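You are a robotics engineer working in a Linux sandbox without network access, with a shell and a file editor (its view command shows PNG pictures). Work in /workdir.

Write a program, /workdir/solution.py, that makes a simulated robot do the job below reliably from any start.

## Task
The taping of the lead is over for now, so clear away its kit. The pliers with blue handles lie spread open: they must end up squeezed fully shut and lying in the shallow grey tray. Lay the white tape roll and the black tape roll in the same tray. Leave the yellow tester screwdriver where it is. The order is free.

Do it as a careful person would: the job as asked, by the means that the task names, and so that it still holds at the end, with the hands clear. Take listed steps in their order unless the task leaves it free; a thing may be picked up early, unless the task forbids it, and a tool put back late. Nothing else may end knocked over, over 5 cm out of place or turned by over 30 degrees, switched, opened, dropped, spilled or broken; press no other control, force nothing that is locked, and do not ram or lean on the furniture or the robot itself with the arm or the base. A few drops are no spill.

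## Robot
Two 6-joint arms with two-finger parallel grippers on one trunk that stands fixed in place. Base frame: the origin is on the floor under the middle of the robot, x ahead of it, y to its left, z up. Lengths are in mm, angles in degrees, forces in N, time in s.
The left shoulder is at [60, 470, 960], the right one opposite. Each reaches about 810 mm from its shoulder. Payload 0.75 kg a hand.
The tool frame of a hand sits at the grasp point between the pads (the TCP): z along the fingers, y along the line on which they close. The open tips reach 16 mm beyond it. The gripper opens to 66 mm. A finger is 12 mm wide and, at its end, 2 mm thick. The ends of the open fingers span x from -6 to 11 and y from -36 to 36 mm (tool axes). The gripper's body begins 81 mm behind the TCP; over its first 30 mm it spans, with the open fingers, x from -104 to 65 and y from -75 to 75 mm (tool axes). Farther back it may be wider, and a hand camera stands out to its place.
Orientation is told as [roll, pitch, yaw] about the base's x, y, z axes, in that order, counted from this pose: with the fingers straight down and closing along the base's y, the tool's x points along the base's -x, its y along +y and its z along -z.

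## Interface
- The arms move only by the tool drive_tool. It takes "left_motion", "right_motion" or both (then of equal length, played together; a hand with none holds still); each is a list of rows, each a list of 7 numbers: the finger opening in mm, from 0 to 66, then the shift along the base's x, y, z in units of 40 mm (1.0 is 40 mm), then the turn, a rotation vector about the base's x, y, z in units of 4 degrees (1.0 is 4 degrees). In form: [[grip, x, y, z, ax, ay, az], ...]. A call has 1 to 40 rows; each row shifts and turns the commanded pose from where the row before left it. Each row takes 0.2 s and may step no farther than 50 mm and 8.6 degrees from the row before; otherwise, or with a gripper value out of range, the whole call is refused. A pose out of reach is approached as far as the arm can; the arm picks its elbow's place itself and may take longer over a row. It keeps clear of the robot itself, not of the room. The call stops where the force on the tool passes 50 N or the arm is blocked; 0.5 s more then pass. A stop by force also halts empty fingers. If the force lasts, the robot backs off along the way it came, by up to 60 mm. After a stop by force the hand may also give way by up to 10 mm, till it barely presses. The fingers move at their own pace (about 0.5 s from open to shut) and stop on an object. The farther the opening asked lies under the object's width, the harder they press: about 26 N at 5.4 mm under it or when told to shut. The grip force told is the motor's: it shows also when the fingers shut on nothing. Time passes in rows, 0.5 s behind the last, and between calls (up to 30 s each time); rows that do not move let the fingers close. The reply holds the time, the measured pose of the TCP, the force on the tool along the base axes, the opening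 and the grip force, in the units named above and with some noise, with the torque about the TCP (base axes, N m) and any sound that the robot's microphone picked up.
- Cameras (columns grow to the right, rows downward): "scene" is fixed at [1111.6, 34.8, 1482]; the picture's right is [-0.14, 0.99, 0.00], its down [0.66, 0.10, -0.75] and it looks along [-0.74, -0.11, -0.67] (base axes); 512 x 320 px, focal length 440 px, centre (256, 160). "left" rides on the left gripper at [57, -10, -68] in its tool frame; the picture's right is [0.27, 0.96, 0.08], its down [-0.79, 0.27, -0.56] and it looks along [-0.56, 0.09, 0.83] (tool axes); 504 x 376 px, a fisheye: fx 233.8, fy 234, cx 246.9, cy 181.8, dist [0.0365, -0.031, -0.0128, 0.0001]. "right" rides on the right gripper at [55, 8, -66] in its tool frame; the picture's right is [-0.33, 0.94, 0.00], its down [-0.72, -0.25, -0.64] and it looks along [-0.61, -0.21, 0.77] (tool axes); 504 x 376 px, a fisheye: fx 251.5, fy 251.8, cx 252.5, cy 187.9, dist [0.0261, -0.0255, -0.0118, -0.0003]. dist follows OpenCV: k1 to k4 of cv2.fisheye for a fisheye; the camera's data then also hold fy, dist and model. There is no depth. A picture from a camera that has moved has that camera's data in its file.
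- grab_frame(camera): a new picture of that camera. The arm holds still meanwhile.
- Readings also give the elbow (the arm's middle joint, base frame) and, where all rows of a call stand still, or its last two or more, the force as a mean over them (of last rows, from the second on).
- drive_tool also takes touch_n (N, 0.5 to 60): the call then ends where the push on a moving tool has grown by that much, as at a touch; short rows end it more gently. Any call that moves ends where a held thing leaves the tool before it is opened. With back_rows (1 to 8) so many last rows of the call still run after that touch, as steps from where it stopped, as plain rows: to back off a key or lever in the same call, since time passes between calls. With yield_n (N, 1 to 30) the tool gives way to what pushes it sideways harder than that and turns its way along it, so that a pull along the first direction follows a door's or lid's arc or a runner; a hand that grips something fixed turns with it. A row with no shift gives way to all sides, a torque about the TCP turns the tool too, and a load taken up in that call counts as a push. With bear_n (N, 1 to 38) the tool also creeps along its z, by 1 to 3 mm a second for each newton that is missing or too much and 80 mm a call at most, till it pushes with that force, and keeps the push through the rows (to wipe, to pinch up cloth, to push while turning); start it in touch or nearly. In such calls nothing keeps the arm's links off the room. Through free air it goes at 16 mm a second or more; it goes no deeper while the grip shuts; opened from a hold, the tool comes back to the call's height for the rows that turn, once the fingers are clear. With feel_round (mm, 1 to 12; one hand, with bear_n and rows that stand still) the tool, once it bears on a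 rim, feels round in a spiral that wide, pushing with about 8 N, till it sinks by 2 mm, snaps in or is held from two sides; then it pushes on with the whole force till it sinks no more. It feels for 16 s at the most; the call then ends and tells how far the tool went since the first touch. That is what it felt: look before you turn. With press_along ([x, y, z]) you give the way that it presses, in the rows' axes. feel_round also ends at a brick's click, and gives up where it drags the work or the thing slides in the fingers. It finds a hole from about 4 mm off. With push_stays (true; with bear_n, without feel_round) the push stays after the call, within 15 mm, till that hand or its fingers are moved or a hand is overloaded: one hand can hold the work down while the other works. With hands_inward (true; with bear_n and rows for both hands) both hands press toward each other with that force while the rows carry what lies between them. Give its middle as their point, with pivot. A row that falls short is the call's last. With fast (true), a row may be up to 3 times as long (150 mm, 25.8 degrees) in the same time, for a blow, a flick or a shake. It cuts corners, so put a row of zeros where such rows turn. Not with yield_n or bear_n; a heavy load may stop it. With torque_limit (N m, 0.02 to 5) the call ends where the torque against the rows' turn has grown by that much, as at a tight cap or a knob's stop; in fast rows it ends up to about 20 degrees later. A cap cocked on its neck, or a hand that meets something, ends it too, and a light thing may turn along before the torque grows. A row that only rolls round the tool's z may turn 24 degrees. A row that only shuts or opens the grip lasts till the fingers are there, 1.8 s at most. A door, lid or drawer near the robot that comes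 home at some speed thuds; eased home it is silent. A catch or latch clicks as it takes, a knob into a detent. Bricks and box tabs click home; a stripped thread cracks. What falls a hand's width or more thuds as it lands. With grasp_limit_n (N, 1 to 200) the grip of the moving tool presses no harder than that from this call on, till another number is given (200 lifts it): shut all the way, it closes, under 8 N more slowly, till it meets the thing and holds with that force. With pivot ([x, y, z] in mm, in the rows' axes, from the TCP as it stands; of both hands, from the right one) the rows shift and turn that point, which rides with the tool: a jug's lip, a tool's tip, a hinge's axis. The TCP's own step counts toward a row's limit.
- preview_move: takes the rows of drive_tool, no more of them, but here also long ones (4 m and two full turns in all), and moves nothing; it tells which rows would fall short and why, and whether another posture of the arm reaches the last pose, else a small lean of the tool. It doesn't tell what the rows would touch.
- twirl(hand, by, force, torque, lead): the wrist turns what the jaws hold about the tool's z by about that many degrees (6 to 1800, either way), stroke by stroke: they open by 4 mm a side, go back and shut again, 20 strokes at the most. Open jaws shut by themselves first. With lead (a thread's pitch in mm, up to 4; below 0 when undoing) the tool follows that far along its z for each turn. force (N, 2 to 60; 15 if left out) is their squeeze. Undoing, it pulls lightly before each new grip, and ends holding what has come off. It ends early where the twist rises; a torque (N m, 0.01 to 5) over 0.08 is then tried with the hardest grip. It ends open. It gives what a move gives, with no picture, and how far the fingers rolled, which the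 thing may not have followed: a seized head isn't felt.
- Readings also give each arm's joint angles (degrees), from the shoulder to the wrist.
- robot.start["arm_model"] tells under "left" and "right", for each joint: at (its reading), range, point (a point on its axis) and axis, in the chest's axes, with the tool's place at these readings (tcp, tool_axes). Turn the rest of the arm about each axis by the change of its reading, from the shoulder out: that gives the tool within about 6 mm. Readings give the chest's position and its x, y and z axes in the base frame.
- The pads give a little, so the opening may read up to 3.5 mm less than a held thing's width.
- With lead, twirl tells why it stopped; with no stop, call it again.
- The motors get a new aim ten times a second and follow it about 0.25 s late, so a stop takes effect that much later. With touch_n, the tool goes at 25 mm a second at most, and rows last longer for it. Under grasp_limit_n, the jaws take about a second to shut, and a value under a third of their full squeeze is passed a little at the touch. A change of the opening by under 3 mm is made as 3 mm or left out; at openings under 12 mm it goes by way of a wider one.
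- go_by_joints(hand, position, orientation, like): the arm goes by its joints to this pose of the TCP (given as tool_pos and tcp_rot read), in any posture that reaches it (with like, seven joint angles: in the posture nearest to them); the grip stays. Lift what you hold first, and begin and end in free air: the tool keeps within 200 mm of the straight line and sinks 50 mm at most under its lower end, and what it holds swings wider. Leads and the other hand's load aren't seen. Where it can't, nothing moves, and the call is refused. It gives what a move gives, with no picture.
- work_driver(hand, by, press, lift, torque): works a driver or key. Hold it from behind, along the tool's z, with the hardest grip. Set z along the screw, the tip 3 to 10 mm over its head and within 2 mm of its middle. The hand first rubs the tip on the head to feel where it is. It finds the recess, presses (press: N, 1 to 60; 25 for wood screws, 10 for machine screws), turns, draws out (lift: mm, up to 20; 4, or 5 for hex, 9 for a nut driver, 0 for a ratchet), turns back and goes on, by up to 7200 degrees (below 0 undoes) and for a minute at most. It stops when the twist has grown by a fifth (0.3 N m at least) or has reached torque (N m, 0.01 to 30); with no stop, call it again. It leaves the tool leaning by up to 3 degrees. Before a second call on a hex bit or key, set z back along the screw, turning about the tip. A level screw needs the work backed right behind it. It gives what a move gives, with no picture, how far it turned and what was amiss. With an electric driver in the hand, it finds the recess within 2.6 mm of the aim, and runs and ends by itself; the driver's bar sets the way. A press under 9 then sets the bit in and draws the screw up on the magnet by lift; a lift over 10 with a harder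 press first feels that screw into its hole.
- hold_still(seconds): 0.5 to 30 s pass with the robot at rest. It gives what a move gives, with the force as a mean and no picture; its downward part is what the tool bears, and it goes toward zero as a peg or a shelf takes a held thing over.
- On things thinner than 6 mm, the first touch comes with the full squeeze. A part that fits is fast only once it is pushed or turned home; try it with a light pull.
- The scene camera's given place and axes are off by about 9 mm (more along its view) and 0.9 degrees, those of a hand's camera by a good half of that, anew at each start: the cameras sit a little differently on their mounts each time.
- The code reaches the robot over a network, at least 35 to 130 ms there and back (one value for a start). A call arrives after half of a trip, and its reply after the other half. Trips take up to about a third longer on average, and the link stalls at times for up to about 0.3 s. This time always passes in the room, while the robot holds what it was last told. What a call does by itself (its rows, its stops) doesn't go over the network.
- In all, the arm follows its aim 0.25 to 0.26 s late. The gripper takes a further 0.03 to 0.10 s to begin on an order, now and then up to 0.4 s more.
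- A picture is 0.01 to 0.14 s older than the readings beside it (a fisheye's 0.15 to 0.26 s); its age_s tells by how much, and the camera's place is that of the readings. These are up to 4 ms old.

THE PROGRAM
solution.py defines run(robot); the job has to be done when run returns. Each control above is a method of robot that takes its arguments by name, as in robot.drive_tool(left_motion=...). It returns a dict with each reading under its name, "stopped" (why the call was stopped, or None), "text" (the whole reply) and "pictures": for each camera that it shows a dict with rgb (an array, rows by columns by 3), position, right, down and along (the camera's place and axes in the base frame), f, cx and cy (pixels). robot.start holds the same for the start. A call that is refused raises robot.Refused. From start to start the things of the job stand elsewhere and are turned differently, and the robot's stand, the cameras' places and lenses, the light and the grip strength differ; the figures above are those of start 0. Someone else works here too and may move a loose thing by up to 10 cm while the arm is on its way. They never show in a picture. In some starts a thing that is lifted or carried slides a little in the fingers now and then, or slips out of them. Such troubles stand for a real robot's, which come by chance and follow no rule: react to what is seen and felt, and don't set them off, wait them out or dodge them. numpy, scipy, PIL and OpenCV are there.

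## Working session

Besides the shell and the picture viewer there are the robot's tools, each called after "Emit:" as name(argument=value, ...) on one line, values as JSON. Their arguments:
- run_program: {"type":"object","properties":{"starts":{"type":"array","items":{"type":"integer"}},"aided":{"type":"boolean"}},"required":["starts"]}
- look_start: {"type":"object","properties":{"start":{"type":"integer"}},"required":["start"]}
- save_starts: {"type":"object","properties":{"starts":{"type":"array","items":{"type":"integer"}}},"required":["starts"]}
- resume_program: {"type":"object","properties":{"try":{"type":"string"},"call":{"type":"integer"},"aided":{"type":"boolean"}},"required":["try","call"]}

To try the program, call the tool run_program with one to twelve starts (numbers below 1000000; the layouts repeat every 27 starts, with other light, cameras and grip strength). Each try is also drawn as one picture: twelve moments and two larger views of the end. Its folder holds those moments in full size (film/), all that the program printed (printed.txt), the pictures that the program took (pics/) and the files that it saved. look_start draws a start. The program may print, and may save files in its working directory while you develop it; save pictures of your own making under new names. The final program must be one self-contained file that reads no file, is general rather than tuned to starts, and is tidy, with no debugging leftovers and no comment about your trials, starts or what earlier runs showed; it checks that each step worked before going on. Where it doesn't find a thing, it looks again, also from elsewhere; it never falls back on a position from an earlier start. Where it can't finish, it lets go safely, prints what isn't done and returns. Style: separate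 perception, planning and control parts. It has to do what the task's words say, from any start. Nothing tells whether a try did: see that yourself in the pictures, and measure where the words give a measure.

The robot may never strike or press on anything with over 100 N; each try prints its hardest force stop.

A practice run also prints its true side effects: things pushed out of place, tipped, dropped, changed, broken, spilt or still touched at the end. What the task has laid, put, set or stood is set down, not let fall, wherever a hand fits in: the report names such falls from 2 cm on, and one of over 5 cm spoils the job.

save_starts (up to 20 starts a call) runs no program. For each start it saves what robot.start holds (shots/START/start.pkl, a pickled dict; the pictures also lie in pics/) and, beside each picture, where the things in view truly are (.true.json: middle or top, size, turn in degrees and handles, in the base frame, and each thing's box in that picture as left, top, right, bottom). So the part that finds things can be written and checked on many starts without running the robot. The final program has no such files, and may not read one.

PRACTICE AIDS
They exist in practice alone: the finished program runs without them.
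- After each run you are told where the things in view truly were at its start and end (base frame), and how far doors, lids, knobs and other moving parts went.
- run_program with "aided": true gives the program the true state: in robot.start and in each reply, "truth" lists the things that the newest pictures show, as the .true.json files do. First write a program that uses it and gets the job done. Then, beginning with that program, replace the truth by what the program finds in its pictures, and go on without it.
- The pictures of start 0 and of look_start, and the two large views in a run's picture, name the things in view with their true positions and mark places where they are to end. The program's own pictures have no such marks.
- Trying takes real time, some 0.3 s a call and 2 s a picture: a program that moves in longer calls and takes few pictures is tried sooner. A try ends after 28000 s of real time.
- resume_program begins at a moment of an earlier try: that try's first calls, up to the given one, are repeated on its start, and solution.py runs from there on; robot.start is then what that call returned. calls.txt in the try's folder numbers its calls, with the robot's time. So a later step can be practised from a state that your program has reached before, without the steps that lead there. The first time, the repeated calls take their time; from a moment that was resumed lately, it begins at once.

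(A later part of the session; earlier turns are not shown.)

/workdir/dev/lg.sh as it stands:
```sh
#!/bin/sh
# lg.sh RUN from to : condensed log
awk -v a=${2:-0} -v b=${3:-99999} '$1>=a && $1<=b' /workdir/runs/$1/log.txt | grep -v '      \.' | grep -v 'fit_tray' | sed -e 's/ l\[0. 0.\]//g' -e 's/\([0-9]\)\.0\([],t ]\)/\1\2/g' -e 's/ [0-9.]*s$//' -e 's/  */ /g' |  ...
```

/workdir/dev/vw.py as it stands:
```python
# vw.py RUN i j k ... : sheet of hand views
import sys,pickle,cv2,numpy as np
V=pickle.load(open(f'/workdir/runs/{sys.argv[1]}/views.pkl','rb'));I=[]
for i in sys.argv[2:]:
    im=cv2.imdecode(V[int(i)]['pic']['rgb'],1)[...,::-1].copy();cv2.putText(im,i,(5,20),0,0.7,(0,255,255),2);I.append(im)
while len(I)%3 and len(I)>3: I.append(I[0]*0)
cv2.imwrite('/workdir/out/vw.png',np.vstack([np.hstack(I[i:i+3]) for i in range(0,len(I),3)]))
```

Emit:
run_program(starts=[8,9,11,12,13,14,15,16,17,18,19,20], aided=true)

```text
start 8: the program ran to its end; ended at 208 s after 163 calls; force stops 0; side effects: none; picture: runs/011_start8/film.png
truly, at the start (base frame, mm): pliers handle middle [680.0, 465.0, 770.0], turned to 25.0 degrees (shut 0.0, open 32.0); combination pliers middle [719.0, 434.0, 770.0], turned 47.0 degrees; bench tray top [528.0, 637.0, 765.0], turned -52.0 degrees; insulating tape roll middle [411.0, 755.0, 771.0], turned -29.0 degrees; insulating tape roll middle [400.0, 844.0, 771.0], turned -15.0 degrees; bench tray middle [528.0, 637.0, 774.0], turned -52.0 degrees
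truly, at the end (base frame, mm): pliers handle middle [542.0, 624.0, 773.0], turned to 0.0 degrees (shut 0.0, open 32.0); combination pliers middle [559.0, 607.0, 773.0], turned 63.0 degrees; bench tray top [531.0, 634.0, 765.0], turned -52.0 degrees; insulating tape roll middle [476.0, 586.0, 775.0], turned -76.0 degrees; insulating tape roll middle [487.0, 652.0, 775.0], turned -27.0 degrees; bench tray middle [531.0, 634.0, 774.0], turned -52.0 degrees
truly, parts that move: pliers handle turns from 0 (shut) to 32 (open) degrees: 25 at the start, -0 to 25 on the way, 0 at the end; top parts chest drawer slides from 0 (shut) to 485 (open) mm: 0 at the start, 0 to 0 on the way, 0 at the end; socket one switch turns from -22 (shut) to 22 (open) degrees: -22 at the start, -22 to -22 on the way, -22 at the end; second parts chest drawer slides from 0 (shut) to 485 (open) mm: 0 at the start, 0 to 0 on the way, 0 at the end; third parts chest drawer slides from 0 (shut) to 485 (open) mm: 0 at the start, 0 to 0 on the way, 0 at the end; socket two switch turns from -22 (shut) to 22 (open) degrees: -22 at the start, -22 to -22 on the way, -22 at the end; bulb holder switch turns from -22 (shut) to 22 (open) degrees: -22 at the start, -22 to -22 on the way, -22 at the end
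The shut pliers and both rolls lie in the tray.
t 208.2 looks 31

start 9: the program ran to its end; ended at 220 s after 163 calls; force stops 0; side effects: none; picture: runs/011_start9/film.png
truly, at the start (base frame, mm): pliers handle middle [300.0, -252.0, 858.0], turned to 25.0 degrees (shut 0.0, open 32.0); combination pliers middle [333.0, -215.0, 858.0], turned 134.0 degrees; bench tray top [377.0, 116.0, 853.0], turned -90.0 degrees; insulating tape roll middle [306.0, 377.0, 859.0], turned 117.0 degrees; insulating tape roll middle [418.0, 332.0, 859.0], turned -2.0 degrees; bench tray middle [377.0, 116.0, 862.0], turned -90.0 degrees; light bulb middle [641.0, 290.0, 879.0], turned -125.0 degrees; hand lamp holder middle [690.0, 247.0, 871.0], turned -125.0 degrees; socket one switch middle [578.0, 496.0, 926.0], turned to -22.0 degrees (shut -22.0, open 22.0)
truly, at the end (base frame, mm): pliers handle middle [360.0, 103.0, 861.0], turned to 0.0 degrees (shut 0.0, open 32.0); combination pliers middle [365.0, 79.0, 861.0], turned 31.0 degrees; bench tray top [377.0, 116.0, 853.0], turned -90.0 degrees; insulating tape roll middle [370.0, 168.0, 862.0], turned 53.0 degrees; insulating tape roll middle [303.0, 152.0, 862.0], turned -11.0 degrees
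truly, parts that move: pliers handle turns from 0 (shut) to 32 (open) degrees: 25 at the start, -0 to 25 on the way, 0 at the end; socket one switch turns from -22 (shut) to 22 (open) degrees: -22 at the start, -22 to -22 on the way, -22 at the end; socket two switch turns from -22 (shut) to 22 (open) degrees: -22 at the start, -22 to -22 on the way, -22 at the end; battery tester slider slides from 0 (shut) to 14 (open) mm: -0 at the start, -0 to -0 on the way, -0 at the end; bulb holder switch turns from -22 (shut) to 22 (open) degrees: -22 at the start, -22 to -22 on the way, -22 at the end
The shut pliers and both rolls lie in the tray.
t 219.8 looks 28

start 11: the program ran to its end; ended at 263 s after 174 calls; force stops 0; side effects: none; picture: runs/011_start11/film.png
truly, at the start (base frame, mm): pliers handle middle [522.0, -340.0, 751.0], turned to 25.0 degrees (shut 0.0, open 32.0); combination pliers middle [479.0, -335.0, 752.0], turned -100.0 degrees; bench tray top [433.0, -101.0, 748.0], turned 99.0 degrees; insulating tape roll middle [311.0, 128.0, 753.0], turned 164.0 degrees; insulating tape roll middle [410.0, 186.0, 753.0], turned -79.0 degrees; bench tray middle [433.0, -101.0, 755.0], turned 99.0 degrees; light bulb middle [575.0, 87.0, 770.0], turned -124.0 degrees; socket one switch middle [516.0, 264.0, 810.0], turned to -22.0 degrees (shut -22.0, open 22.0); hand lamp holder middle [618.0, 52.0, 763.0], turned -124.0 degrees; socket two switch middle [517.0, 343.0, 810.0], turned to -22.0 degrees (shut -22.0, open 22.0)
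truly, at the end (base frame, mm): pliers handle middle [423.0, -96.0, 754.0], turned to 0.0 degrees (shut 0.0, open 32.0); combination pliers middle [431.0, -116.0, 754.0], turned 43.0 degrees; bench tray top [433.0, -101.0, 748.0], turned 99.0 degrees; insulating tape roll middle [498.0, -131.0, 755.0], turned 157.0 degrees; insulating tape roll middle [381.0, -64.0, 755.0], turned -145.0 degrees; battery tester slider middle [327.0, 505.0, 770.0], slid to 0.0 (shut 0.0, open 12.0); battery tester middle [350.0, 536.0, 757.0], turned -91.0 degrees; bulb holder switch middle [518.0, 432.0, 810.0], turned to -22.0 degrees (shut -22.0, open 22.0); blackened bulb middle [586.0, 431.0, 867.0], turned -91.0 degrees; socket two switch middle [517.0, 343.0, 810.0], turned to -22.0 degrees (shut -22.0, open 22.0); socket one switch middle [516.0, 264.0, 810.0], turned to -22.0 degrees (shut -22.0, open 22.0)
truly, parts that move: pliers handle turns from 0 (shut) to 32 (open) degrees: 25 at the start, -0 to 25 on the way, 0 at the end; socket one switch turns from -22 (shut) to 22 (open) degrees: -22 at the start, -22 to -22 on the way, -22 at the end; socket two switch turns from -22 (shut) to 22 (open) degrees: -22 at the start, -22 to -22 on the way, -22 at the end; battery tester slider slides from 0 (shut) to 12 (open) mm: 0 at the start, 0 to 0 on the way, 0 at the end; bulb holder switch turns from -22 (shut) to 22 (open) degrees: -22 at the start, -22 to -22 on the way, -22 at the end; main breaker turns from -32 (shut) to 32 (open) degrees: 32 at the start, 32 to 32 on the way, 32 at the end
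The shut pliers and both rolls lie in the tray.
t 262.9 looks 31

start 12: the program ran to its end; ended at 237 s after 158 calls; force stops 0; side effects: none; picture: runs/011_start12/film.png
truly, at the start (base frame, mm): pliers handle middle [399.0, -285.0, 788.0], turned to 25.0 degrees (shut 0.0, open 32.0); combination pliers middle [361.0, -260.0, 788.0], turned -127.0 degrees; bench tray top [412.0, -34.0, 784.0], turned -99.0 degrees; insulating tape roll middle [308.0, 126.0, 789.0], turned 143.0 degrees; insulating tape roll middle [376.0, 242.0, 789.0], turned 53.0 degrees; bench tray middle [412.0, -34.0, 792.0], turned -99.0 degrees; light bulb middle [637.0, 162.0, 807.0], turned -126.0 degrees; hand lamp holder middle [681.0, 124.0, 800.0], turned -126.0 degrees; socket one switch middle [582.0, 349.0, 850.0], turned to -22.0 degrees (shut -22.0, open 22.0)
truly, at the end (base frame, mm): pliers handle middle [406.0, -51.0, 791.0], turned to 0.0 degrees (shut 0.0, open 32.0); combination pliers middle [405.0, -73.0, 791.0], turned 16.0 degrees; bench tray top [412.0, -35.0, 784.0], turned -99.0 degrees; insulating tape roll middle [416.0, 14.0, 792.0], turned -118.0 degrees; insulating tape roll middle [358.0, 4.0, 792.0], turned 73.0 degrees
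truly, parts that move: pliers handle turns from 0 (shut) to 32 (open) degrees: 25 at the start, -0 to 25 on the way, 0 at the end; socket one switch turns from -22 (shut) to 22 (open) degrees: -22 at the start, -22 to -22 on the way, -22 at the end; battery tester slider slides from 0 (shut) to 12 (open) mm: -0 at the start, -0 to -0 on the way, -0 at the end; bulb holder switch turns from -22 (shut) to 22 (open) degrees: -22 at the start, -22 to -22 on the way, -22 at the end; socket two switch turns from -22 (shut) to 22 (open) degrees: -22 at the start, -22 to -22 on the way, -22 at the end; main breaker turns from -32 (shut) to 32 (open) degrees: 32 at the start, 32 to 32 on the way, 32 at the end
The shut pliers and both rolls lie in the tray.
t 236.7 looks 27

start 13: the program ran to its end; ended at 233 s after 164 calls; force stops 0; side effects: none; picture: runs/011_start13/film.png
truly, at the start (base frame, mm): pliers handle middle [394.0, -144.0, 787.0], turned to 25.0 degrees (shut 0.0, open 32.0); combination pliers middle [350.0, -132.0, 787.0], turned -110.0 degrees; bench tray top [382.0, 105.0, 783.0], turned -97.0 degrees; insulating tape roll middle [400.0, 276.0, 788.0], turned 41.0 degrees; insulating tape roll middle [380.0, 361.0, 788.0], turned 61.0 degrees; bench tray middle [382.0, 105.0, 791.0], turned -97.0 degrees; light bulb middle [576.0, 324.0, 806.0], turned -122.0 degrees; hand lamp holder middle [622.0, 289.0, 799.0], turned -122.0 degrees
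truly, at the end (base frame, mm): pliers handle middle [376.0, 123.0, 790.0], turned to 0.0 degrees (shut 0.0, open 32.0); combination pliers middle [380.0, 102.0, 790.0], turned 30.0 degrees; bench tray top [383.0, 106.0, 783.0], turned -97.0 degrees; insulating tape roll middle [326.0, 157.0, 791.0], turned 19.0 degrees; insulating tape roll middle [420.0, 59.0, 791.0], turned 28.0 degrees; light bulb middle [576.0, 324.0, 806.0], turned -122.0 degrees
truly, parts that move: pliers handle turns from 0 (shut) to 32 (open) degrees: 25 at the start, -0 to 25 on the way, 0 at the end; socket one switch turns from -22 (shut) to 22 (open) degrees: -22 at the start, -22 to -22 on the way, -22 at the end; socket two switch turns from -22 (shut) to 22 (open) degrees: -22 at the start, -22 to -22 on the way, -22 at the end; bulb holder switch turns from -22 (shut) to 22 (open) degrees: -22 at the start, -22 to -22 on the way, -22 at the end; main breaker turns from -32 (shut) to 32 (open) degrees: 32 at the start, 32 to 32 on the way, 32 at the end; battery tester slider slides from 0 (shut) to 12 (open) mm: -0 at the start, -0 to -0 on the way, -0 at the end
The shut pliers and both rolls lie in the tray.
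t 233.4 looks 29

start 14: the program ran to its end; ended at 229 s after 159 calls; force stops 0; side effects: none; picture: runs/011_start14/film.png
truly, at the start (base frame, mm): pliers handle middle [568.0, -240.0, 779.0], turned to 25.0 degrees (shut 0.0, open 32.0); combination pliers middle [536.0, -277.0, 779.0], turned -46.0 degrees; bench tray top [504.0, -15.0, 775.0], turned -98.0 degrees; insulating tape roll middle [370.0, 169.0, 780.0], turned 6.0 degrees; insulating tape roll middle [586.0, 281.0, 780.0], turned -34.0 degrees; bench tray middle [504.0, -15.0, 783.0], turned -98.0 degrees; light bulb middle [732.0, 203.0, 799.0], turned -126.0 degrees
truly, at the end (base frame, mm): pliers handle middle [503.0, -30.0, 782.0], turned to 0.0 degrees (shut 0.0, open 32.0); combination pliers middle [502.0, -54.0, 782.0], turned 17.0 degrees; bench tray top [505.0, -9.0, 775.0], turned -98.0 degrees; insulating tape roll middle [430.0, 19.0, 784.0], turned 178.0 degrees; insulating tape roll middle [503.0, 31.0, 784.0], turned -36.0 degrees; battery tester slider middle [465.0, 684.0, 798.0], slid to -0.0 (shut 0.0, open 13.0); battery tester middle [492.0, 719.0, 785.0], turned -92.0 degrees; socket two switch middle [675.0, 495.0, 840.0], turned to -22.0 degrees (shut -22.0, open 22.0); socket one switch middle [671.0, 405.0, 840.0], turned to -22.0 degrees (shut -22.0, open 22.0); bulb holder switch middle [679.0, 595.0, 840.0], turned to -22.0 degrees (shut -22.0, open 22.0)
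truly, parts that move: pliers handle turns from 0 (shut) to 32 (open) degrees: 25 at the start, -0 to 25 on the way, 0 at the end; battery tester slider slides from 0 (shut) to 13 (open) mm: -0 at the start, -0 to -0 on the way, -0 at the end; socket two switch turns from -22 (shut) to 22 (open) degrees: -22 at the start, -22 to -22 on the way, -22 at the end; socket one switch turns from -22 (shut) to 22 (open) degrees: -22 at the start, -22 to -22 on the way, -22 at the end; bulb holder switch turns from -22 (shut) to 22 (open) degrees: -22 at the start, -22 to -22 on the way, -22 at the end; third parts chest drawer slides from 0 (shut) to 480 (open) mm: 0 at the start, 0 to 0 on the way, 0 at the end; main breaker turns from -32 (shut) to 32 (open) degrees: 32 at the start, 32 to 32 on the way, 32 at the end
The shut pliers and both rolls lie in the tray.
t 228.4 looks 29

start 15: the program ran to its end; ended at 343 s after 261 calls; force stops 0; side effects: none; picture: runs/011_start15/film.png
truly, at the start (base frame, mm): pliers handle middle [651.0, 379.0, 767.0], turned to 25.0 degrees (shut 0.0, open 32.0); combination pliers middle [696.0, 361.0, 768.0], turned 63.0 degrees; bench tray top [551.0, 563.0, 763.0], turned -57.0 degrees; insulating tape roll middle [399.0, 647.0, 769.0], turned 137.0 degrees; insulating tape roll middle [491.0, 815.0, 769.0], turned 152.0 degrees; bench tray middle [551.0, 563.0, 771.0], turned -57.0 degrees
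truly, at the end (base frame, mm): pliers handle middle [541.0, 580.0, 770.0], turned to 0.0 degrees (shut 0.0, open 32.0); combination pliers middle [531.0, 558.0, 771.0], turned -6.0 degrees; bench tray top [549.0, 564.0, 763.0], turned -56.0 degrees; insulating tape roll middle [588.0, 639.0, 772.0], turned 111.0 degrees; insulating tape roll middle [519.0, 492.0, 772.0], turned 111.0 degrees; bench tray middle [549.0, 564.0, 771.0], turned -56.0 degrees
truly, parts that move: pliers handle turns from 0 (shut) to 32 (open) degrees: 25 at the start, -0 to 25 on the way, 0 at the end; top parts chest drawer slides from 0 (shut) to 474 (open) mm: 0 at the start, 0 to 0 on the way, 0 at the end; socket one switch turns from -22 (shut) to 22 (open) degrees: -22 at the start, -22 to -22 on the way, -22 at the end; second parts chest drawer slides from 0 (shut) to 474 (open) mm: 0 at the start, 0 to 0 on the way, 0 at the end; socket two switch turns from -22 (shut) to 22 (open) degrees: -22 at the start, -22 to -22 on the way, -22 at the end; third parts chest drawer slides from 0 (shut) to 474 (open) mm: 0 at the start, 0 to 0 on the way, 0 at the end; bulb holder switch turns from -22 (shut) to 22 (open) degrees: -22 at the start, -22 to -22 on the way, -22 at the end; top tool chest drawer slides from 0 (shut) to 474 (open) mm: 0 at the start, 0 to 0 on the way, 0 at the end
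left arm: stopped in row 15 (left hand): the held thing left the tool; the commanded pose is now the measured one
pliers: slipped out of the fingers
pliers: the grip failed
pliers: the grip failed
The shut pliers and both rolls lie in the tray.
t 342.8 looks 42

start 16: the program ran to its end; ended at 325 s after 196 calls; force stops 0; side effects: none; picture: runs/011_start16/film.png
truly, at the start (base frame, mm): pliers handle middle [339.0, -298.0, 704.0], turned to 25.0 degrees (shut 0.0, open 32.0); combination pliers middle [296.0, -311.0, 704.0], turned -78.0 degrees; bench tray top [378.0, 77.0, 700.0], turned -107.0 degrees; insulating tape roll middle [353.0, 252.0, 705.0], turned -136.0 degrees; insulating tape roll middle [387.0, 324.0, 705.0], turned -86.0 degrees; bench tray middle [378.0, 77.0, 708.0], turned -107.0 degrees; light bulb middle [609.0, 187.0, 723.0], turned -130.0 degrees; hand lamp holder middle [650.0, 146.0, 716.0], turned -130.0 degrees; socket one switch middle [568.0, 376.0, 759.0], turned to -22.0 degrees (shut -22.0, open 22.0)
truly, at the end (base frame, mm): pliers handle middle [378.0, 83.0, 707.0], turned to 0.0 degrees (shut 0.0, open 32.0); combination pliers middle [377.0, 61.0, 707.0], turned 17.0 degrees; bench tray top [379.0, 77.0, 700.0], turned -107.0 degrees; insulating tape roll middle [341.0, 126.0, 708.0], turned -95.0 degrees; insulating tape roll middle [417.0, 12.0, 708.0], turned 32.0 degrees; battery tester slider middle [399.0, 644.0, 721.0], slid to 0.0 (shut 0.0, open 12.0); battery tester middle [427.0, 674.0, 709.0], turned -97.0 degrees; blackened bulb middle [659.0, 539.0, 817.0], turned -97.0 degrees
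truly, parts that move: pliers handle turns from 0 (shut) to 32 (open) degrees: 25 at the start, -0 to 25 on the way, 0 at the end; socket one switch turns from -22 (shut) to 22 (open) degrees: -22 at the start, -22 to -22 on the way, -22 at the end; battery tester slider slides from 0 (shut) to 12 (open) mm: 0 at the start, 0 to 0 on the way, 0 at the end; bulb holder switch turns from -22 (shut) to 22 (open) degrees: -22 at the start, -22 to -22 on the way, -22 at the end; socket two switch turns from -22 (shut) to 22 (open) degrees: -22 at the start, -22 to -22 on the way, -22 at the end; main breaker turns from -32 (shut) to 32 (open) degrees: 32 at the start, 32 to 32 on the way, 32 at the end
The shut pliers and both rolls lie in the tray.
t 324.8 looks 44

start 17: the program ran to its end; ended at 235 s after 163 calls; force stops 0; side effects: none; picture: runs/011_start17/film.png
truly, at the start (base frame, mm): pliers handle middle [372.0, -304.0, 707.0], turned to 25.0 degrees (shut 0.0, open 32.0); combination pliers middle [333.0, -281.0, 707.0], turned -124.0 degrees; bench tray top [363.0, -15.0, 703.0], turned 97.0 degrees; insulating tape roll middle [347.0, 244.0, 708.0], turned -160.0 degrees; insulating tape roll middle [448.0, 148.0, 708.0], turned 26.0 degrees; bench tray middle [363.0, -15.0, 710.0], turned 97.0 degrees; light bulb middle [586.0, 211.0, 725.0], turned -117.0 degrees; hand lamp holder middle [635.0, 180.0, 719.0], turned -117.0 degrees; socket one switch middle [504.0, 388.0, 762.0], turned to -22.0 degrees (shut -22.0, open 22.0); socket two switch middle [496.0, 469.0, 762.0], turned to -22.0 degrees (shut -22.0, open 22.0); hand lamp lead middle [781.0, 44.0, 704.0]
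truly, at the end (base frame, mm): pliers handle middle [359.0, 0.0, 710.0], turned to 0.0 degrees (shut 0.0, open 32.0); combination pliers middle [342.0, -14.0, 710.0], turned -32.0 degrees; bench tray top [359.0, -14.0, 703.0], turned 98.0 degrees; insulating tape roll middle [293.0, -43.0, 711.0], turned -112.0 degrees; insulating tape roll middle [400.0, 38.0, 711.0], turned -2.0 degrees; battery tester slider middle [280.0, 614.0, 724.0], slid to 0.0 (shut 0.0, open 12.0); socket two switch middle [496.0, 469.0, 762.0], turned to -22.0 degrees (shut -22.0, open 22.0); battery tester middle [300.0, 649.0, 712.0], turned -84.0 degrees; socket one switch middle [504.0, 388.0, 762.0], turned to -22.0 degrees (shut -22.0, open 22.0)
truly, parts that move: pliers handle turns from 0 (shut) to 32 (open) degrees: 25 at the start, -0 to 25 on the way, 0 at the end; socket one switch turns from -22 (shut) to 22 (open) degrees: -22 at the start, -22 to -22 on the way, -22 at the end; socket two switch turns from -22 (shut) to 22 (open) degrees: -22 at the start, -22 to -22 on the way, -22 at the end; battery tester slider slides from 0 (shut) to 12 (open) mm: 0 at the start, 0 to 0 on the way, 0 at the end; bulb holder switch turns from -22 (shut) to 22 (open) degrees: -22 at the start, -22 to -22 on the way, -22 at the end; main breaker turns from -32 (shut) to 32 (open) degrees: 32 at the start, 32 to 32 on the way, 32 at the end
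The shut pliers and both rolls lie in the tray.
t 235.4 looks 28

start 18: the program ran to its end; ended at 252 s after 187 calls; force stops 0; side effects: none; picture: runs/011_start18/film.png
truly, at the start (base frame, mm): pliers handle middle [437.0, -413.0, 760.0], turned to 25.0 degrees (shut 0.0, open 32.0); combination pliers middle [452.0, -460.0, 760.0], turned 14.0 degrees; bench tray top [391.0, -96.0, 756.0], turned 77.0 degrees; insulating tape roll middle [297.0, 178.0, 761.0], turned -23.0 degrees; insulating tape roll middle [374.0, 152.0, 761.0], turned -16.0 degrees; bench tray middle [391.0, -96.0, 764.0], turned 77.0 degrees; light bulb middle [630.0, 54.0, 781.0], turned -127.0 degrees; socket one switch middle [575.0, 258.0, 819.0], turned to -22.0 degrees (shut -22.0, open 22.0); hand lamp holder middle [677.0, 11.0, 773.0], turned -127.0 degrees
truly, at the end (base frame, mm): pliers handle middle [385.0, -107.0, 763.0], turned to 0.0 degrees (shut 0.0, open 32.0); combination pliers middle [381.0, -131.0, 763.0], turned 12.0 degrees; bench tray top [392.0, -94.0, 756.0], turned 77.0 degrees; insulating tape roll middle [327.0, -45.0, 765.0], turned -53.0 degrees; insulating tape roll middle [387.0, -51.0, 765.0], turned 10.0 degrees; battery tester slider middle [374.0, 541.0, 778.0], slid to 0.0 (shut 0.0, open 13.0); battery tester middle [402.0, 575.0, 765.0], turned -94.0 degrees; bulb holder switch middle [587.0, 447.0, 819.0], turned to -22.0 degrees (shut -22.0, open 22.0); socket two switch middle [580.0, 347.0, 819.0], turned to -22.0 degrees (shut -22.0, open 22.0); blackened bulb middle [664.0, 442.0, 882.0], turned -94.0 degrees; socket one switch middle [575.0, 258.0, 819.0], turned to -22.0 degrees (shut -22.0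, open 22.0)
truly, parts that move: pliers handle turns from 0 (shut) to 32 (open) degrees: 25 at the start, -0 to 25 on the way, 0 at the end; socket one switch turns from -22 (shut) to 22 (open) degrees: -22 at the start, -22 to -22 on the way, -22 at the end; battery tester slider slides from 0 (shut) to 13 (open) mm: 0 at the start, 0 to 0 on the way, 0 at the end; bulb holder switch turns from -22 (shut) to 22 (open) degrees: -22 at the start, -22 to -22 on the way, -22 at the end; socket two switch turns from -22 (shut) to 22 (open) degrees: -22 at the start, -22 to -22 on the way, -22 at the end; main breaker turns from -32 (shut) to 32 (open) degrees: 32 at the start, 32 to 32 on the way, 32 at the end
pliers: the fingers didn't come to rest beside it
The shut pliers and both rolls lie in the tray.
t 251.7 looks 32

start 19: the program ran to its end; ended at 222 s after 162 calls; force stops 0; side effects: none; picture: runs/011_start19/film.png
truly, at the start (base frame, mm): pliers handle middle [532.0, -301.0, 698.0], turned to 25.0 degrees (shut 0.0, open 32.0); combination pliers middle [498.0, -273.0, 699.0], turned -134.0 degrees; bench tray top [381.0, -74.0, 694.0], turned -95.0 degrees; insulating tape roll middle [347.0, 155.0, 700.0], turned -41.0 degrees; insulating tape roll middle [457.0, 100.0, 700.0], turned -133.0 degrees; bench tray middle [381.0, -74.0, 702.0], turned -95.0 degrees; light bulb middle [569.0, 138.0, 717.0], turned -120.0 degrees; hand lamp holder middle [615.0, 105.0, 710.0], turned -120.0 degrees; socket one switch middle [496.0, 313.0, 753.0], turned to -22.0 degrees (shut -22.0, open 22.0)
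truly, at the end (base frame, mm): pliers handle middle [382.0, -71.0, 701.0], turned to 0.0 degrees (shut 0.0, open 32.0); combination pliers middle [384.0, -93.0, 701.0], turned 25.0 degrees; bench tray top [381.0, -74.0, 694.0], turned -95.0 degrees; insulating tape roll middle [370.0, -31.0, 702.0], turned -86.0 degrees; insulating tape roll middle [313.0, -47.0, 702.0], turned -114.0 degrees; battery tester slider middle [285.0, 543.0, 715.0], slid to 0.0 (shut 0.0, open 12.0); battery tester middle [306.0, 576.0, 703.0], turned -86.0 degrees; bulb holder switch middle [485.0, 483.0, 753.0], turned to -22.0 degrees (shut -22.0, open 22.0); socket two switch middle [491.0, 393.0, 753.0], turned to -22.0 degrees (shut -22.0, open 22.0); socket one switch middle [496.0, 313.0, 753.0], turned to -22.0 degrees (shut -22.0, open 22.0)
truly, parts that move: pliers handle turns from 0 (shut) to 32 (open) degrees: 25 at the start, -0 to 25 on the way, 0 at the end; socket one switch turns from -22 (shut) to 22 (open) degrees: -22 at the start, -22 to -22 on the way, -22 at the end; battery tester slider slides from 0 (shut) to 12 (open) mm: 0 at the start, 0 to 0 on the way, 0 at the end; bulb holder switch turns from -22 (shut) to 22 (open) degrees: -22 at the start, -22 to -22 on the way, -22 at the end; socket two switch turns from -22 (shut) to 22 (open) degrees: -22 at the start, -22 to -22 on the way, -22 at the end; main breaker turns from -32 (shut) to 32 (open) degrees: 32 at the start, 32 to 32 on the way, 32 at the end
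The shut pliers and both rolls lie in the tray.
t 221.9 looks 28

start 20: the program ran to its end; ended at 246 s after 177 calls; force stops 0; side effects: none; picture: runs/011_start20/film.png
truly, at the start (base frame, mm): pliers handle middle [509.0, -286.0, 721.0], turned to 25.0 degrees (shut 0.0, open 32.0); combination pliers middle [510.0, -331.0, 721.0], turned -2.0 degrees; bench tray top [413.0, -157.0, 717.0], turned -100.0 degrees; insulating tape roll middle [276.0, 8.0, 722.0], turned 61.0 degrees; insulating tape roll middle [450.0, 166.0, 722.0], turned -4.0 degrees; bench tray middle [413.0, -157.0, 725.0], turned -100.0 degrees; light bulb middle [591.0, 56.0, 740.0], turned -126.0 degrees; socket one switch middle [537.0, 241.0, 777.0], turned to -22.0 degrees (shut -22.0, open 22.0); hand lamp holder middle [634.0, 18.0, 733.0], turned -126.0 degrees; socket two switch middle [540.0, 322.0, 777.0], turned to -22.0 degrees (shut -22.0, open 22.0)
truly, at the end (base frame, mm): pliers handle middle [402.0, -148.0, 724.0], turned to 0.0 degrees (shut 0.0, open 32.0); combination pliers middle [404.0, -170.0, 724.0], turned 24.0 degrees; bench tray top [415.0, -153.0, 717.0], turned -101.0 degrees; insulating tape roll middle [459.0, -212.0, 725.0], turned 155.0 degrees; insulating tape roll middle [372.0, -111.0, 725.0], turned -110.0 degrees; battery tester slider middle [350.0, 496.0, 739.0], slid to -0.0 (shut 0.0, open 12.0); battery tester middle [375.0, 527.0, 726.0], turned -93.0 degrees; bulb holder switch middle [545.0, 414.0, 777.0], turned to -22.0 degrees (shut -22.0, open 22.0); blackened bulb middle [615.0, 410.0, 835.0], turned -93.0 degrees; socket two switch middle [540.0, 322.0, 777.0], turned to -22.0 degrees (shut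 -22.0, open 22.0); socket one switch middle [537.0, 241.0, 777.0], turned to -22.0 degrees (shut -22.0, open 22.0)
truly, parts that move: pliers handle turns from 0 (shut) to 32 (open) degrees: 25 at the start, -0 to 25 on the way, 0 at the end; socket one switch turns from -22 (shut) to 22 (open) degrees: -22 at the start, -22 to -22 on the way, -22 at the end; socket two switch turns from -22 (shut) to 22 (open) degrees: -22 at the start, -22 to -22 on the way, -22 at the end; battery tester slider slides from 0 (shut) to 12 (open) mm: -0 at the start, -0 to -0 on the way, -0 at the end; bulb holder switch turns from -22 (shut) to 22 (open) degrees: -22 at the start, -22 to -22 on the way, -22 at the end; main breaker turns from -32 (shut) to 32 (open) degrees: 32 at the start, 32 to 32 on the way, 32 at the end
The shut pliers and both rolls lie in the tray.
t 246.2 looks 31
```

```bash
cd /workdir/dev && python sm.py '011_*'
```

```text
011_start8 [23s Pl c9.4 p-30 k-3] L2.4 tilt-pliers12#10 tilt-pliers11#11 tilt-pliers7#12 L4.2 [100s Wl c0.0 p0] L1.2 L1.2 [157s Bl c0.0 p0] L0.6 L0.1 TRAY+4#30
011_start9 [26s Pr c3.7 p-25] L2.5 tilt-pliers8#6 tilt-pliers8#7 tilt-pliers7#8 L10.4 [106s Wl c1.2 p0] L-2.7 L2.7 TRAY+4#19 [165s Bl c0.0 p0] L-0.7 L1.6
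011_start11 [23s Pr c6.5 p0] L0.7 L0.5 [108s Wr c3.1 p-25] L1.8 L3.2 [197s Bl c1.3 p-15] L1.6 L-0.2
011_start12 [24s Pr c3.8 p-10] L-1.0 L3.3 [109s Wl c1.6 p15] L0.4 L0.3 [177s Bl c3.2 p-10] L0.6 L-0.2
011_start13 [28s Pr c8.1 p25 flip] L1.7 L1.4 [115s Wl c0.0 p0] L-0.3 L-0.5 [173s Bl c0.0 p0] L-0.4 L0.6
011_start14 [23s Pr c4.1 p-10] L1.1 L7.3 TRAY+4#10 [91s Wl c2.3 p-10] L-2.1 L1.6 [167s Bl c1.7 p-15] L-0.5 L-2.0
011_start15 [25s Pl c14.0 p-10 k-9] L1.0 !61:stopped in row 15 (left hand): the held thing left **66s#7 slipped out of the fingers** [72s Pl c13.5 p-5] L-1.3 **102s#11 the grip failed** [110s Pl c3.3 p-5 k3] L-0.7 **140s#15 the grip failed** [148s Pl c8.2 p-5 k3] L-0.2 L1.6 [215s Wl c0.2 p0] L-1.1 L-0.2 [282s Bl c0.0 p0] L-1.4 L4.1
011_start16 [39s Pr c4.1 p-20] L1.9 L5.3 [151s Wl c0.1 p0] L-0.6 L3.0 [254s Bl c2.7 p20] L-0.5 L-0.6
011_start17 [28s Pr c5.6 p15 flip] L-0.9 L4.6 [107s Wl c1.0 p10] L-0.3 L-0.8 TRAY+4#20 [179s Bl c0.0 p0] L0.2 L0.0 TRAY+3#27
011_start18 [26s Pr c0.6 p0] L10.9 **46s#5 the fingers didn't come to r** [54s Pr c0.4 p0] L0.1 L-0.5 [127s Wl c3.3 p-5] L0.6 L0.2 [190s Bl c7.1 p-15] L0.7 L-0.4
011_start19 [24s Pr c8.1 p5] L0.6 L9.2 [103s Wl c5.3 p-10] L0.2 L1.0 [165s Bl c1.0 p-10] L0.3 L-0.5
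011_start20 [32s Pr c21.2 p0 k6] L-0.2 L-1.9 [94s Wr c0.6 p10] L1.0 L-1.0 [171s Bl c4.7 p-30] L-1.1 L-8.4 TRAY+4#30
```

```bash
cd /workdir && S='s/ [WB]\[[^]]*\]y[-0-9]*t[0-9]*//g;s/ roll\[[^]]*\]y[-0-9]*t[0-9]*//g;s/tray\[.*//'; W=250 dev/lg.sh 011_start15 36 141 | sed -e "$S" | grep -E 'LOOK#(5|6|7|9|11|13|15) |lower|grip|choose'| cut -c1-150; grep -E '      \. l 3 .*\] [0-5]?[0-9]\.[0-9] $|stopped' runs/011_start15/log.txt | head -8;  awk '$1>=48 && $1<=62' runs/011_start15/log.txt | grep '      \.'; echo; W=250 dev/lg.sh 011_start18 35 47 | sed -e "$S"; awk '$1>=39 && $1<=47' runs/011_start18/log.txt | grep '      \.'; cd dev; python vw.py 011_start15 5 6 7 11 15 19
```

```text
 39.6 LOOK#5 left [671.7 358. 812.1] bench 759.0~1.9 [-0.1 -0.6 4. ] 0.3s now25 pliers[696, 361, 768]y63t0 
 50.9 lower left [672.3 357.1 781.1] -> 1
 52.4 LOOK#6 left [673.3 357.5 781.8] bench 760.6~1.4 [-0.2 -0.7 4. ] 0.3s now-0 pliers[685, 360, 768]y71t0 
 52.4 grip pliers -> <pliers [674.4 356.5 759. ] y75 s1.080 0 sc0.97>
 56.1 LOOK#7 left [673.3 357.2 821.3] bench 760.5~2.1 [-0.3 -0.7 4. ] 0.3s now-0 pliers[685, 360, 807]y71t0 
 71.9 LOOK#9 left [596.3 466.9 926.6] bench 759.6~4 [-0.5 -0.1 4.1] 0.3s now0 pliers[658, 434, 768]y33t0 
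 71.9 choose_transfer left pliers -> <plan 13.5 left <hold [ 1.8 0. 16.6] [-0. 0. -5.]> py32.46106088824112 <pliers [522.5 565.8 762.6] y353 s1.058 0 
 85.4 LOOK#11 left [644.3 434.3 809. ] bench 761.3~1.9 [-0.2 -0.5 4.1] 0.3s now0 pliers[658, 434, 768]y33t0 
 96.8 lower left [643.1 435.5 777.9] -> -1.3
 102 grip SETBACK the grip failed
 102 stow SETBACK the grip failed
 109.6 LOOK#13 left [596.2 471.1 927.3] bench 761.5~4 [-0.3 -0.1 3.9] 0.3s now0 pliers[657, 436, 768]y31t0 
 109.6 choose_transfer left pliers -> <plan 3.3 left <hold [ 1.6 -0.5 18.3] [-0. 3. -5.]> py31.067193585840574 <pliers [522.3 566.5 764.5] y352.7 s1.0
 123.1 LOOK#15 left [642.2 437. 809.8] bench 761.2~1.9 [-0.2 -0.7 4.2] 0.3s now0 pliers[657, 436, 768]y31t0 
 135.2 lower left [642.2 437.4 779.5] -> -0.7
 140.2 grip SETBACK the grip failed
 140.2 stow SETBACK the grip failed
  52.4       . l 3 [673.3, 357.5, 781.8] [-8.7, -9.8, 72.6] [17.2, -4.2, 3.5] 40.5 
  61.0       . l 18 [633.4, 464.9, 834.0] [-8.2, -9.9, 37.5] [-10.7, 0.1, -0.9] 0.0 stopped in row 15 (left hand): the held thing left the tool; the commanded pose is now the measured one
  62.2       . l 3 [633.3, 464.9, 834.0] [-8.2, -9.9, 37.5] [-13.0, -0.1, -1.7] 0.0 
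  98.2       . l 3 [643.4, 434.7, 776.8] [0.0, -4.8, 28.0] [0.0, -2.1, 5.3] 51.9 
 136.6       . l 3 [642.1, 436.5, 778.9] [3.5, -4.7, 26.2] [-12.1, 1.7, 0.7] 51.9 
 172.2       . l 3 [641.5, 439.0, 778.2] [3.3, -4.6, 25.1] [-2.7, 0.0, 3.5] 51.7 
 176.4       . l 3 [641.9, 439.0, 817.1] [3.3, -4.3, 25.0] [15.7, 0.1, -9.9] 50.0 
 201.4       . l 3 [521.4, 564.9, 784.7] [-2.8, -12.8, -8.7] [-2.0, -1.3, -0.3] 59.7 
  48.4       . l 1 [672.2, 357.3, 782.2] [-8.2, -9.8, 72.5] [2.7, -0.9, 9.0] 66.0 
  49.2       . l 1 [672.3, 357.4, 781.9] [-8.3, -9.9, 72.5] [21.5, -4.7, 11.6] 66.0 
  50.1       . l 1 [672.3, 357.4, 781.9] [-8.3, -9.9, 72.5] [18.1, -4.2, 13.4] 66.0 
  50.9       . l 1 [672.2, 357.3, 782.1] [-8.2, -9.9, 72.4] [-17.8, 3.5, 5.7] 66.0 
  52.4       . l 3 [673.3, 357.5, 781.8] [-8.7, -9.8, 72.6] [17.2, -4.2, 3.5] 40.5 
  54.6       . l 6 [668.8, 356.8, 807.2] [-7.4, -9.3, 72.5] [0.2, -0.1, -11.5] 40.3 
  56.1       . l 4 [673.3, 357.2, 821.3] [-8.6, -9.9, 72.3] [13.2, -3.0, -11.4] 40.3 
  61.0       . l 18 [633.4, 464.9, 834.0] [-8.2, -9.9, 37.5] [-10.7, 0.1, -0.9] 0.0 stopped in row 15 (left hand): the held thing left the tool; the commanded pose is now the measured one

 38 LOOK#5 right [ 436.9 -445.2 798.8] bench 752.4~2.2 [ 0.9 -0.9 -0.6] 0.4s now25 pliers[452, -460, 760]y14t0 
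 38 fit_thing -> <pliers [ 433.6 -445.8 752.4] y26.6 s1.063 25.6 sc0.98>
 46.5 lower right [ 435.8 -444.7 768.4] -> 10.9
 46.5 stow SETBACK the fingers didn't come to rest beside it
  39.2       . r 1 [437.1, -445.0, 796.5] [-0.6, 1.0, 27.2] [-0.6, -0.5, 5.5] 66.0 
  40.0       . r 1 [435.5, -445.1, 792.0] [-0.4, 1.5, 27.4] [1.4, -0.1, 5.4] 66.0 
  40.8       . r 1 [435.8, -445.0, 786.9] [-0.4, 1.5, 27.2] [-1.8, -1.2, 5.0] 66.0 
  41.6       . r 1 [436.3, -444.5, 784.9] [-0.5, 1.2, 26.9] [2.8, 0.1, 4.4] 66.0 
  42.3       . r 1 [434.8, -444.6, 780.9] [-0.3, 1.7, 27.1] [-5.0, -2.3, 7.0] 66.0 
  43.1       . r 1 [436.5, -444.7, 780.6] [-0.5, 1.2, 27.2] [-6.8, -1.1, 11.7] 65.9 
  43.9       . r 1 [438.9, -445.1, 779.5] [-0.9, 0.7, 27.4] [-5.0, -0.6, 17.0] 66.0 
  44.7       . r 1 [442.8, -444.7, 779.2] [-1.4, -0.3, 27.5] [-5.4, -1.0, 24.7] 66.0 
  45.7       . r 1 [443.4, -444.9, 779.1] [-1.5, -0.5, 27.6] [-10.0, 0.4, 35.1] 66.0 
  46.5       . r 1 [443.8, -445.2, 779.3] [-1.6, -0.5, 27.9] [-3.6, 1.0, 8.7] 65.9 
```

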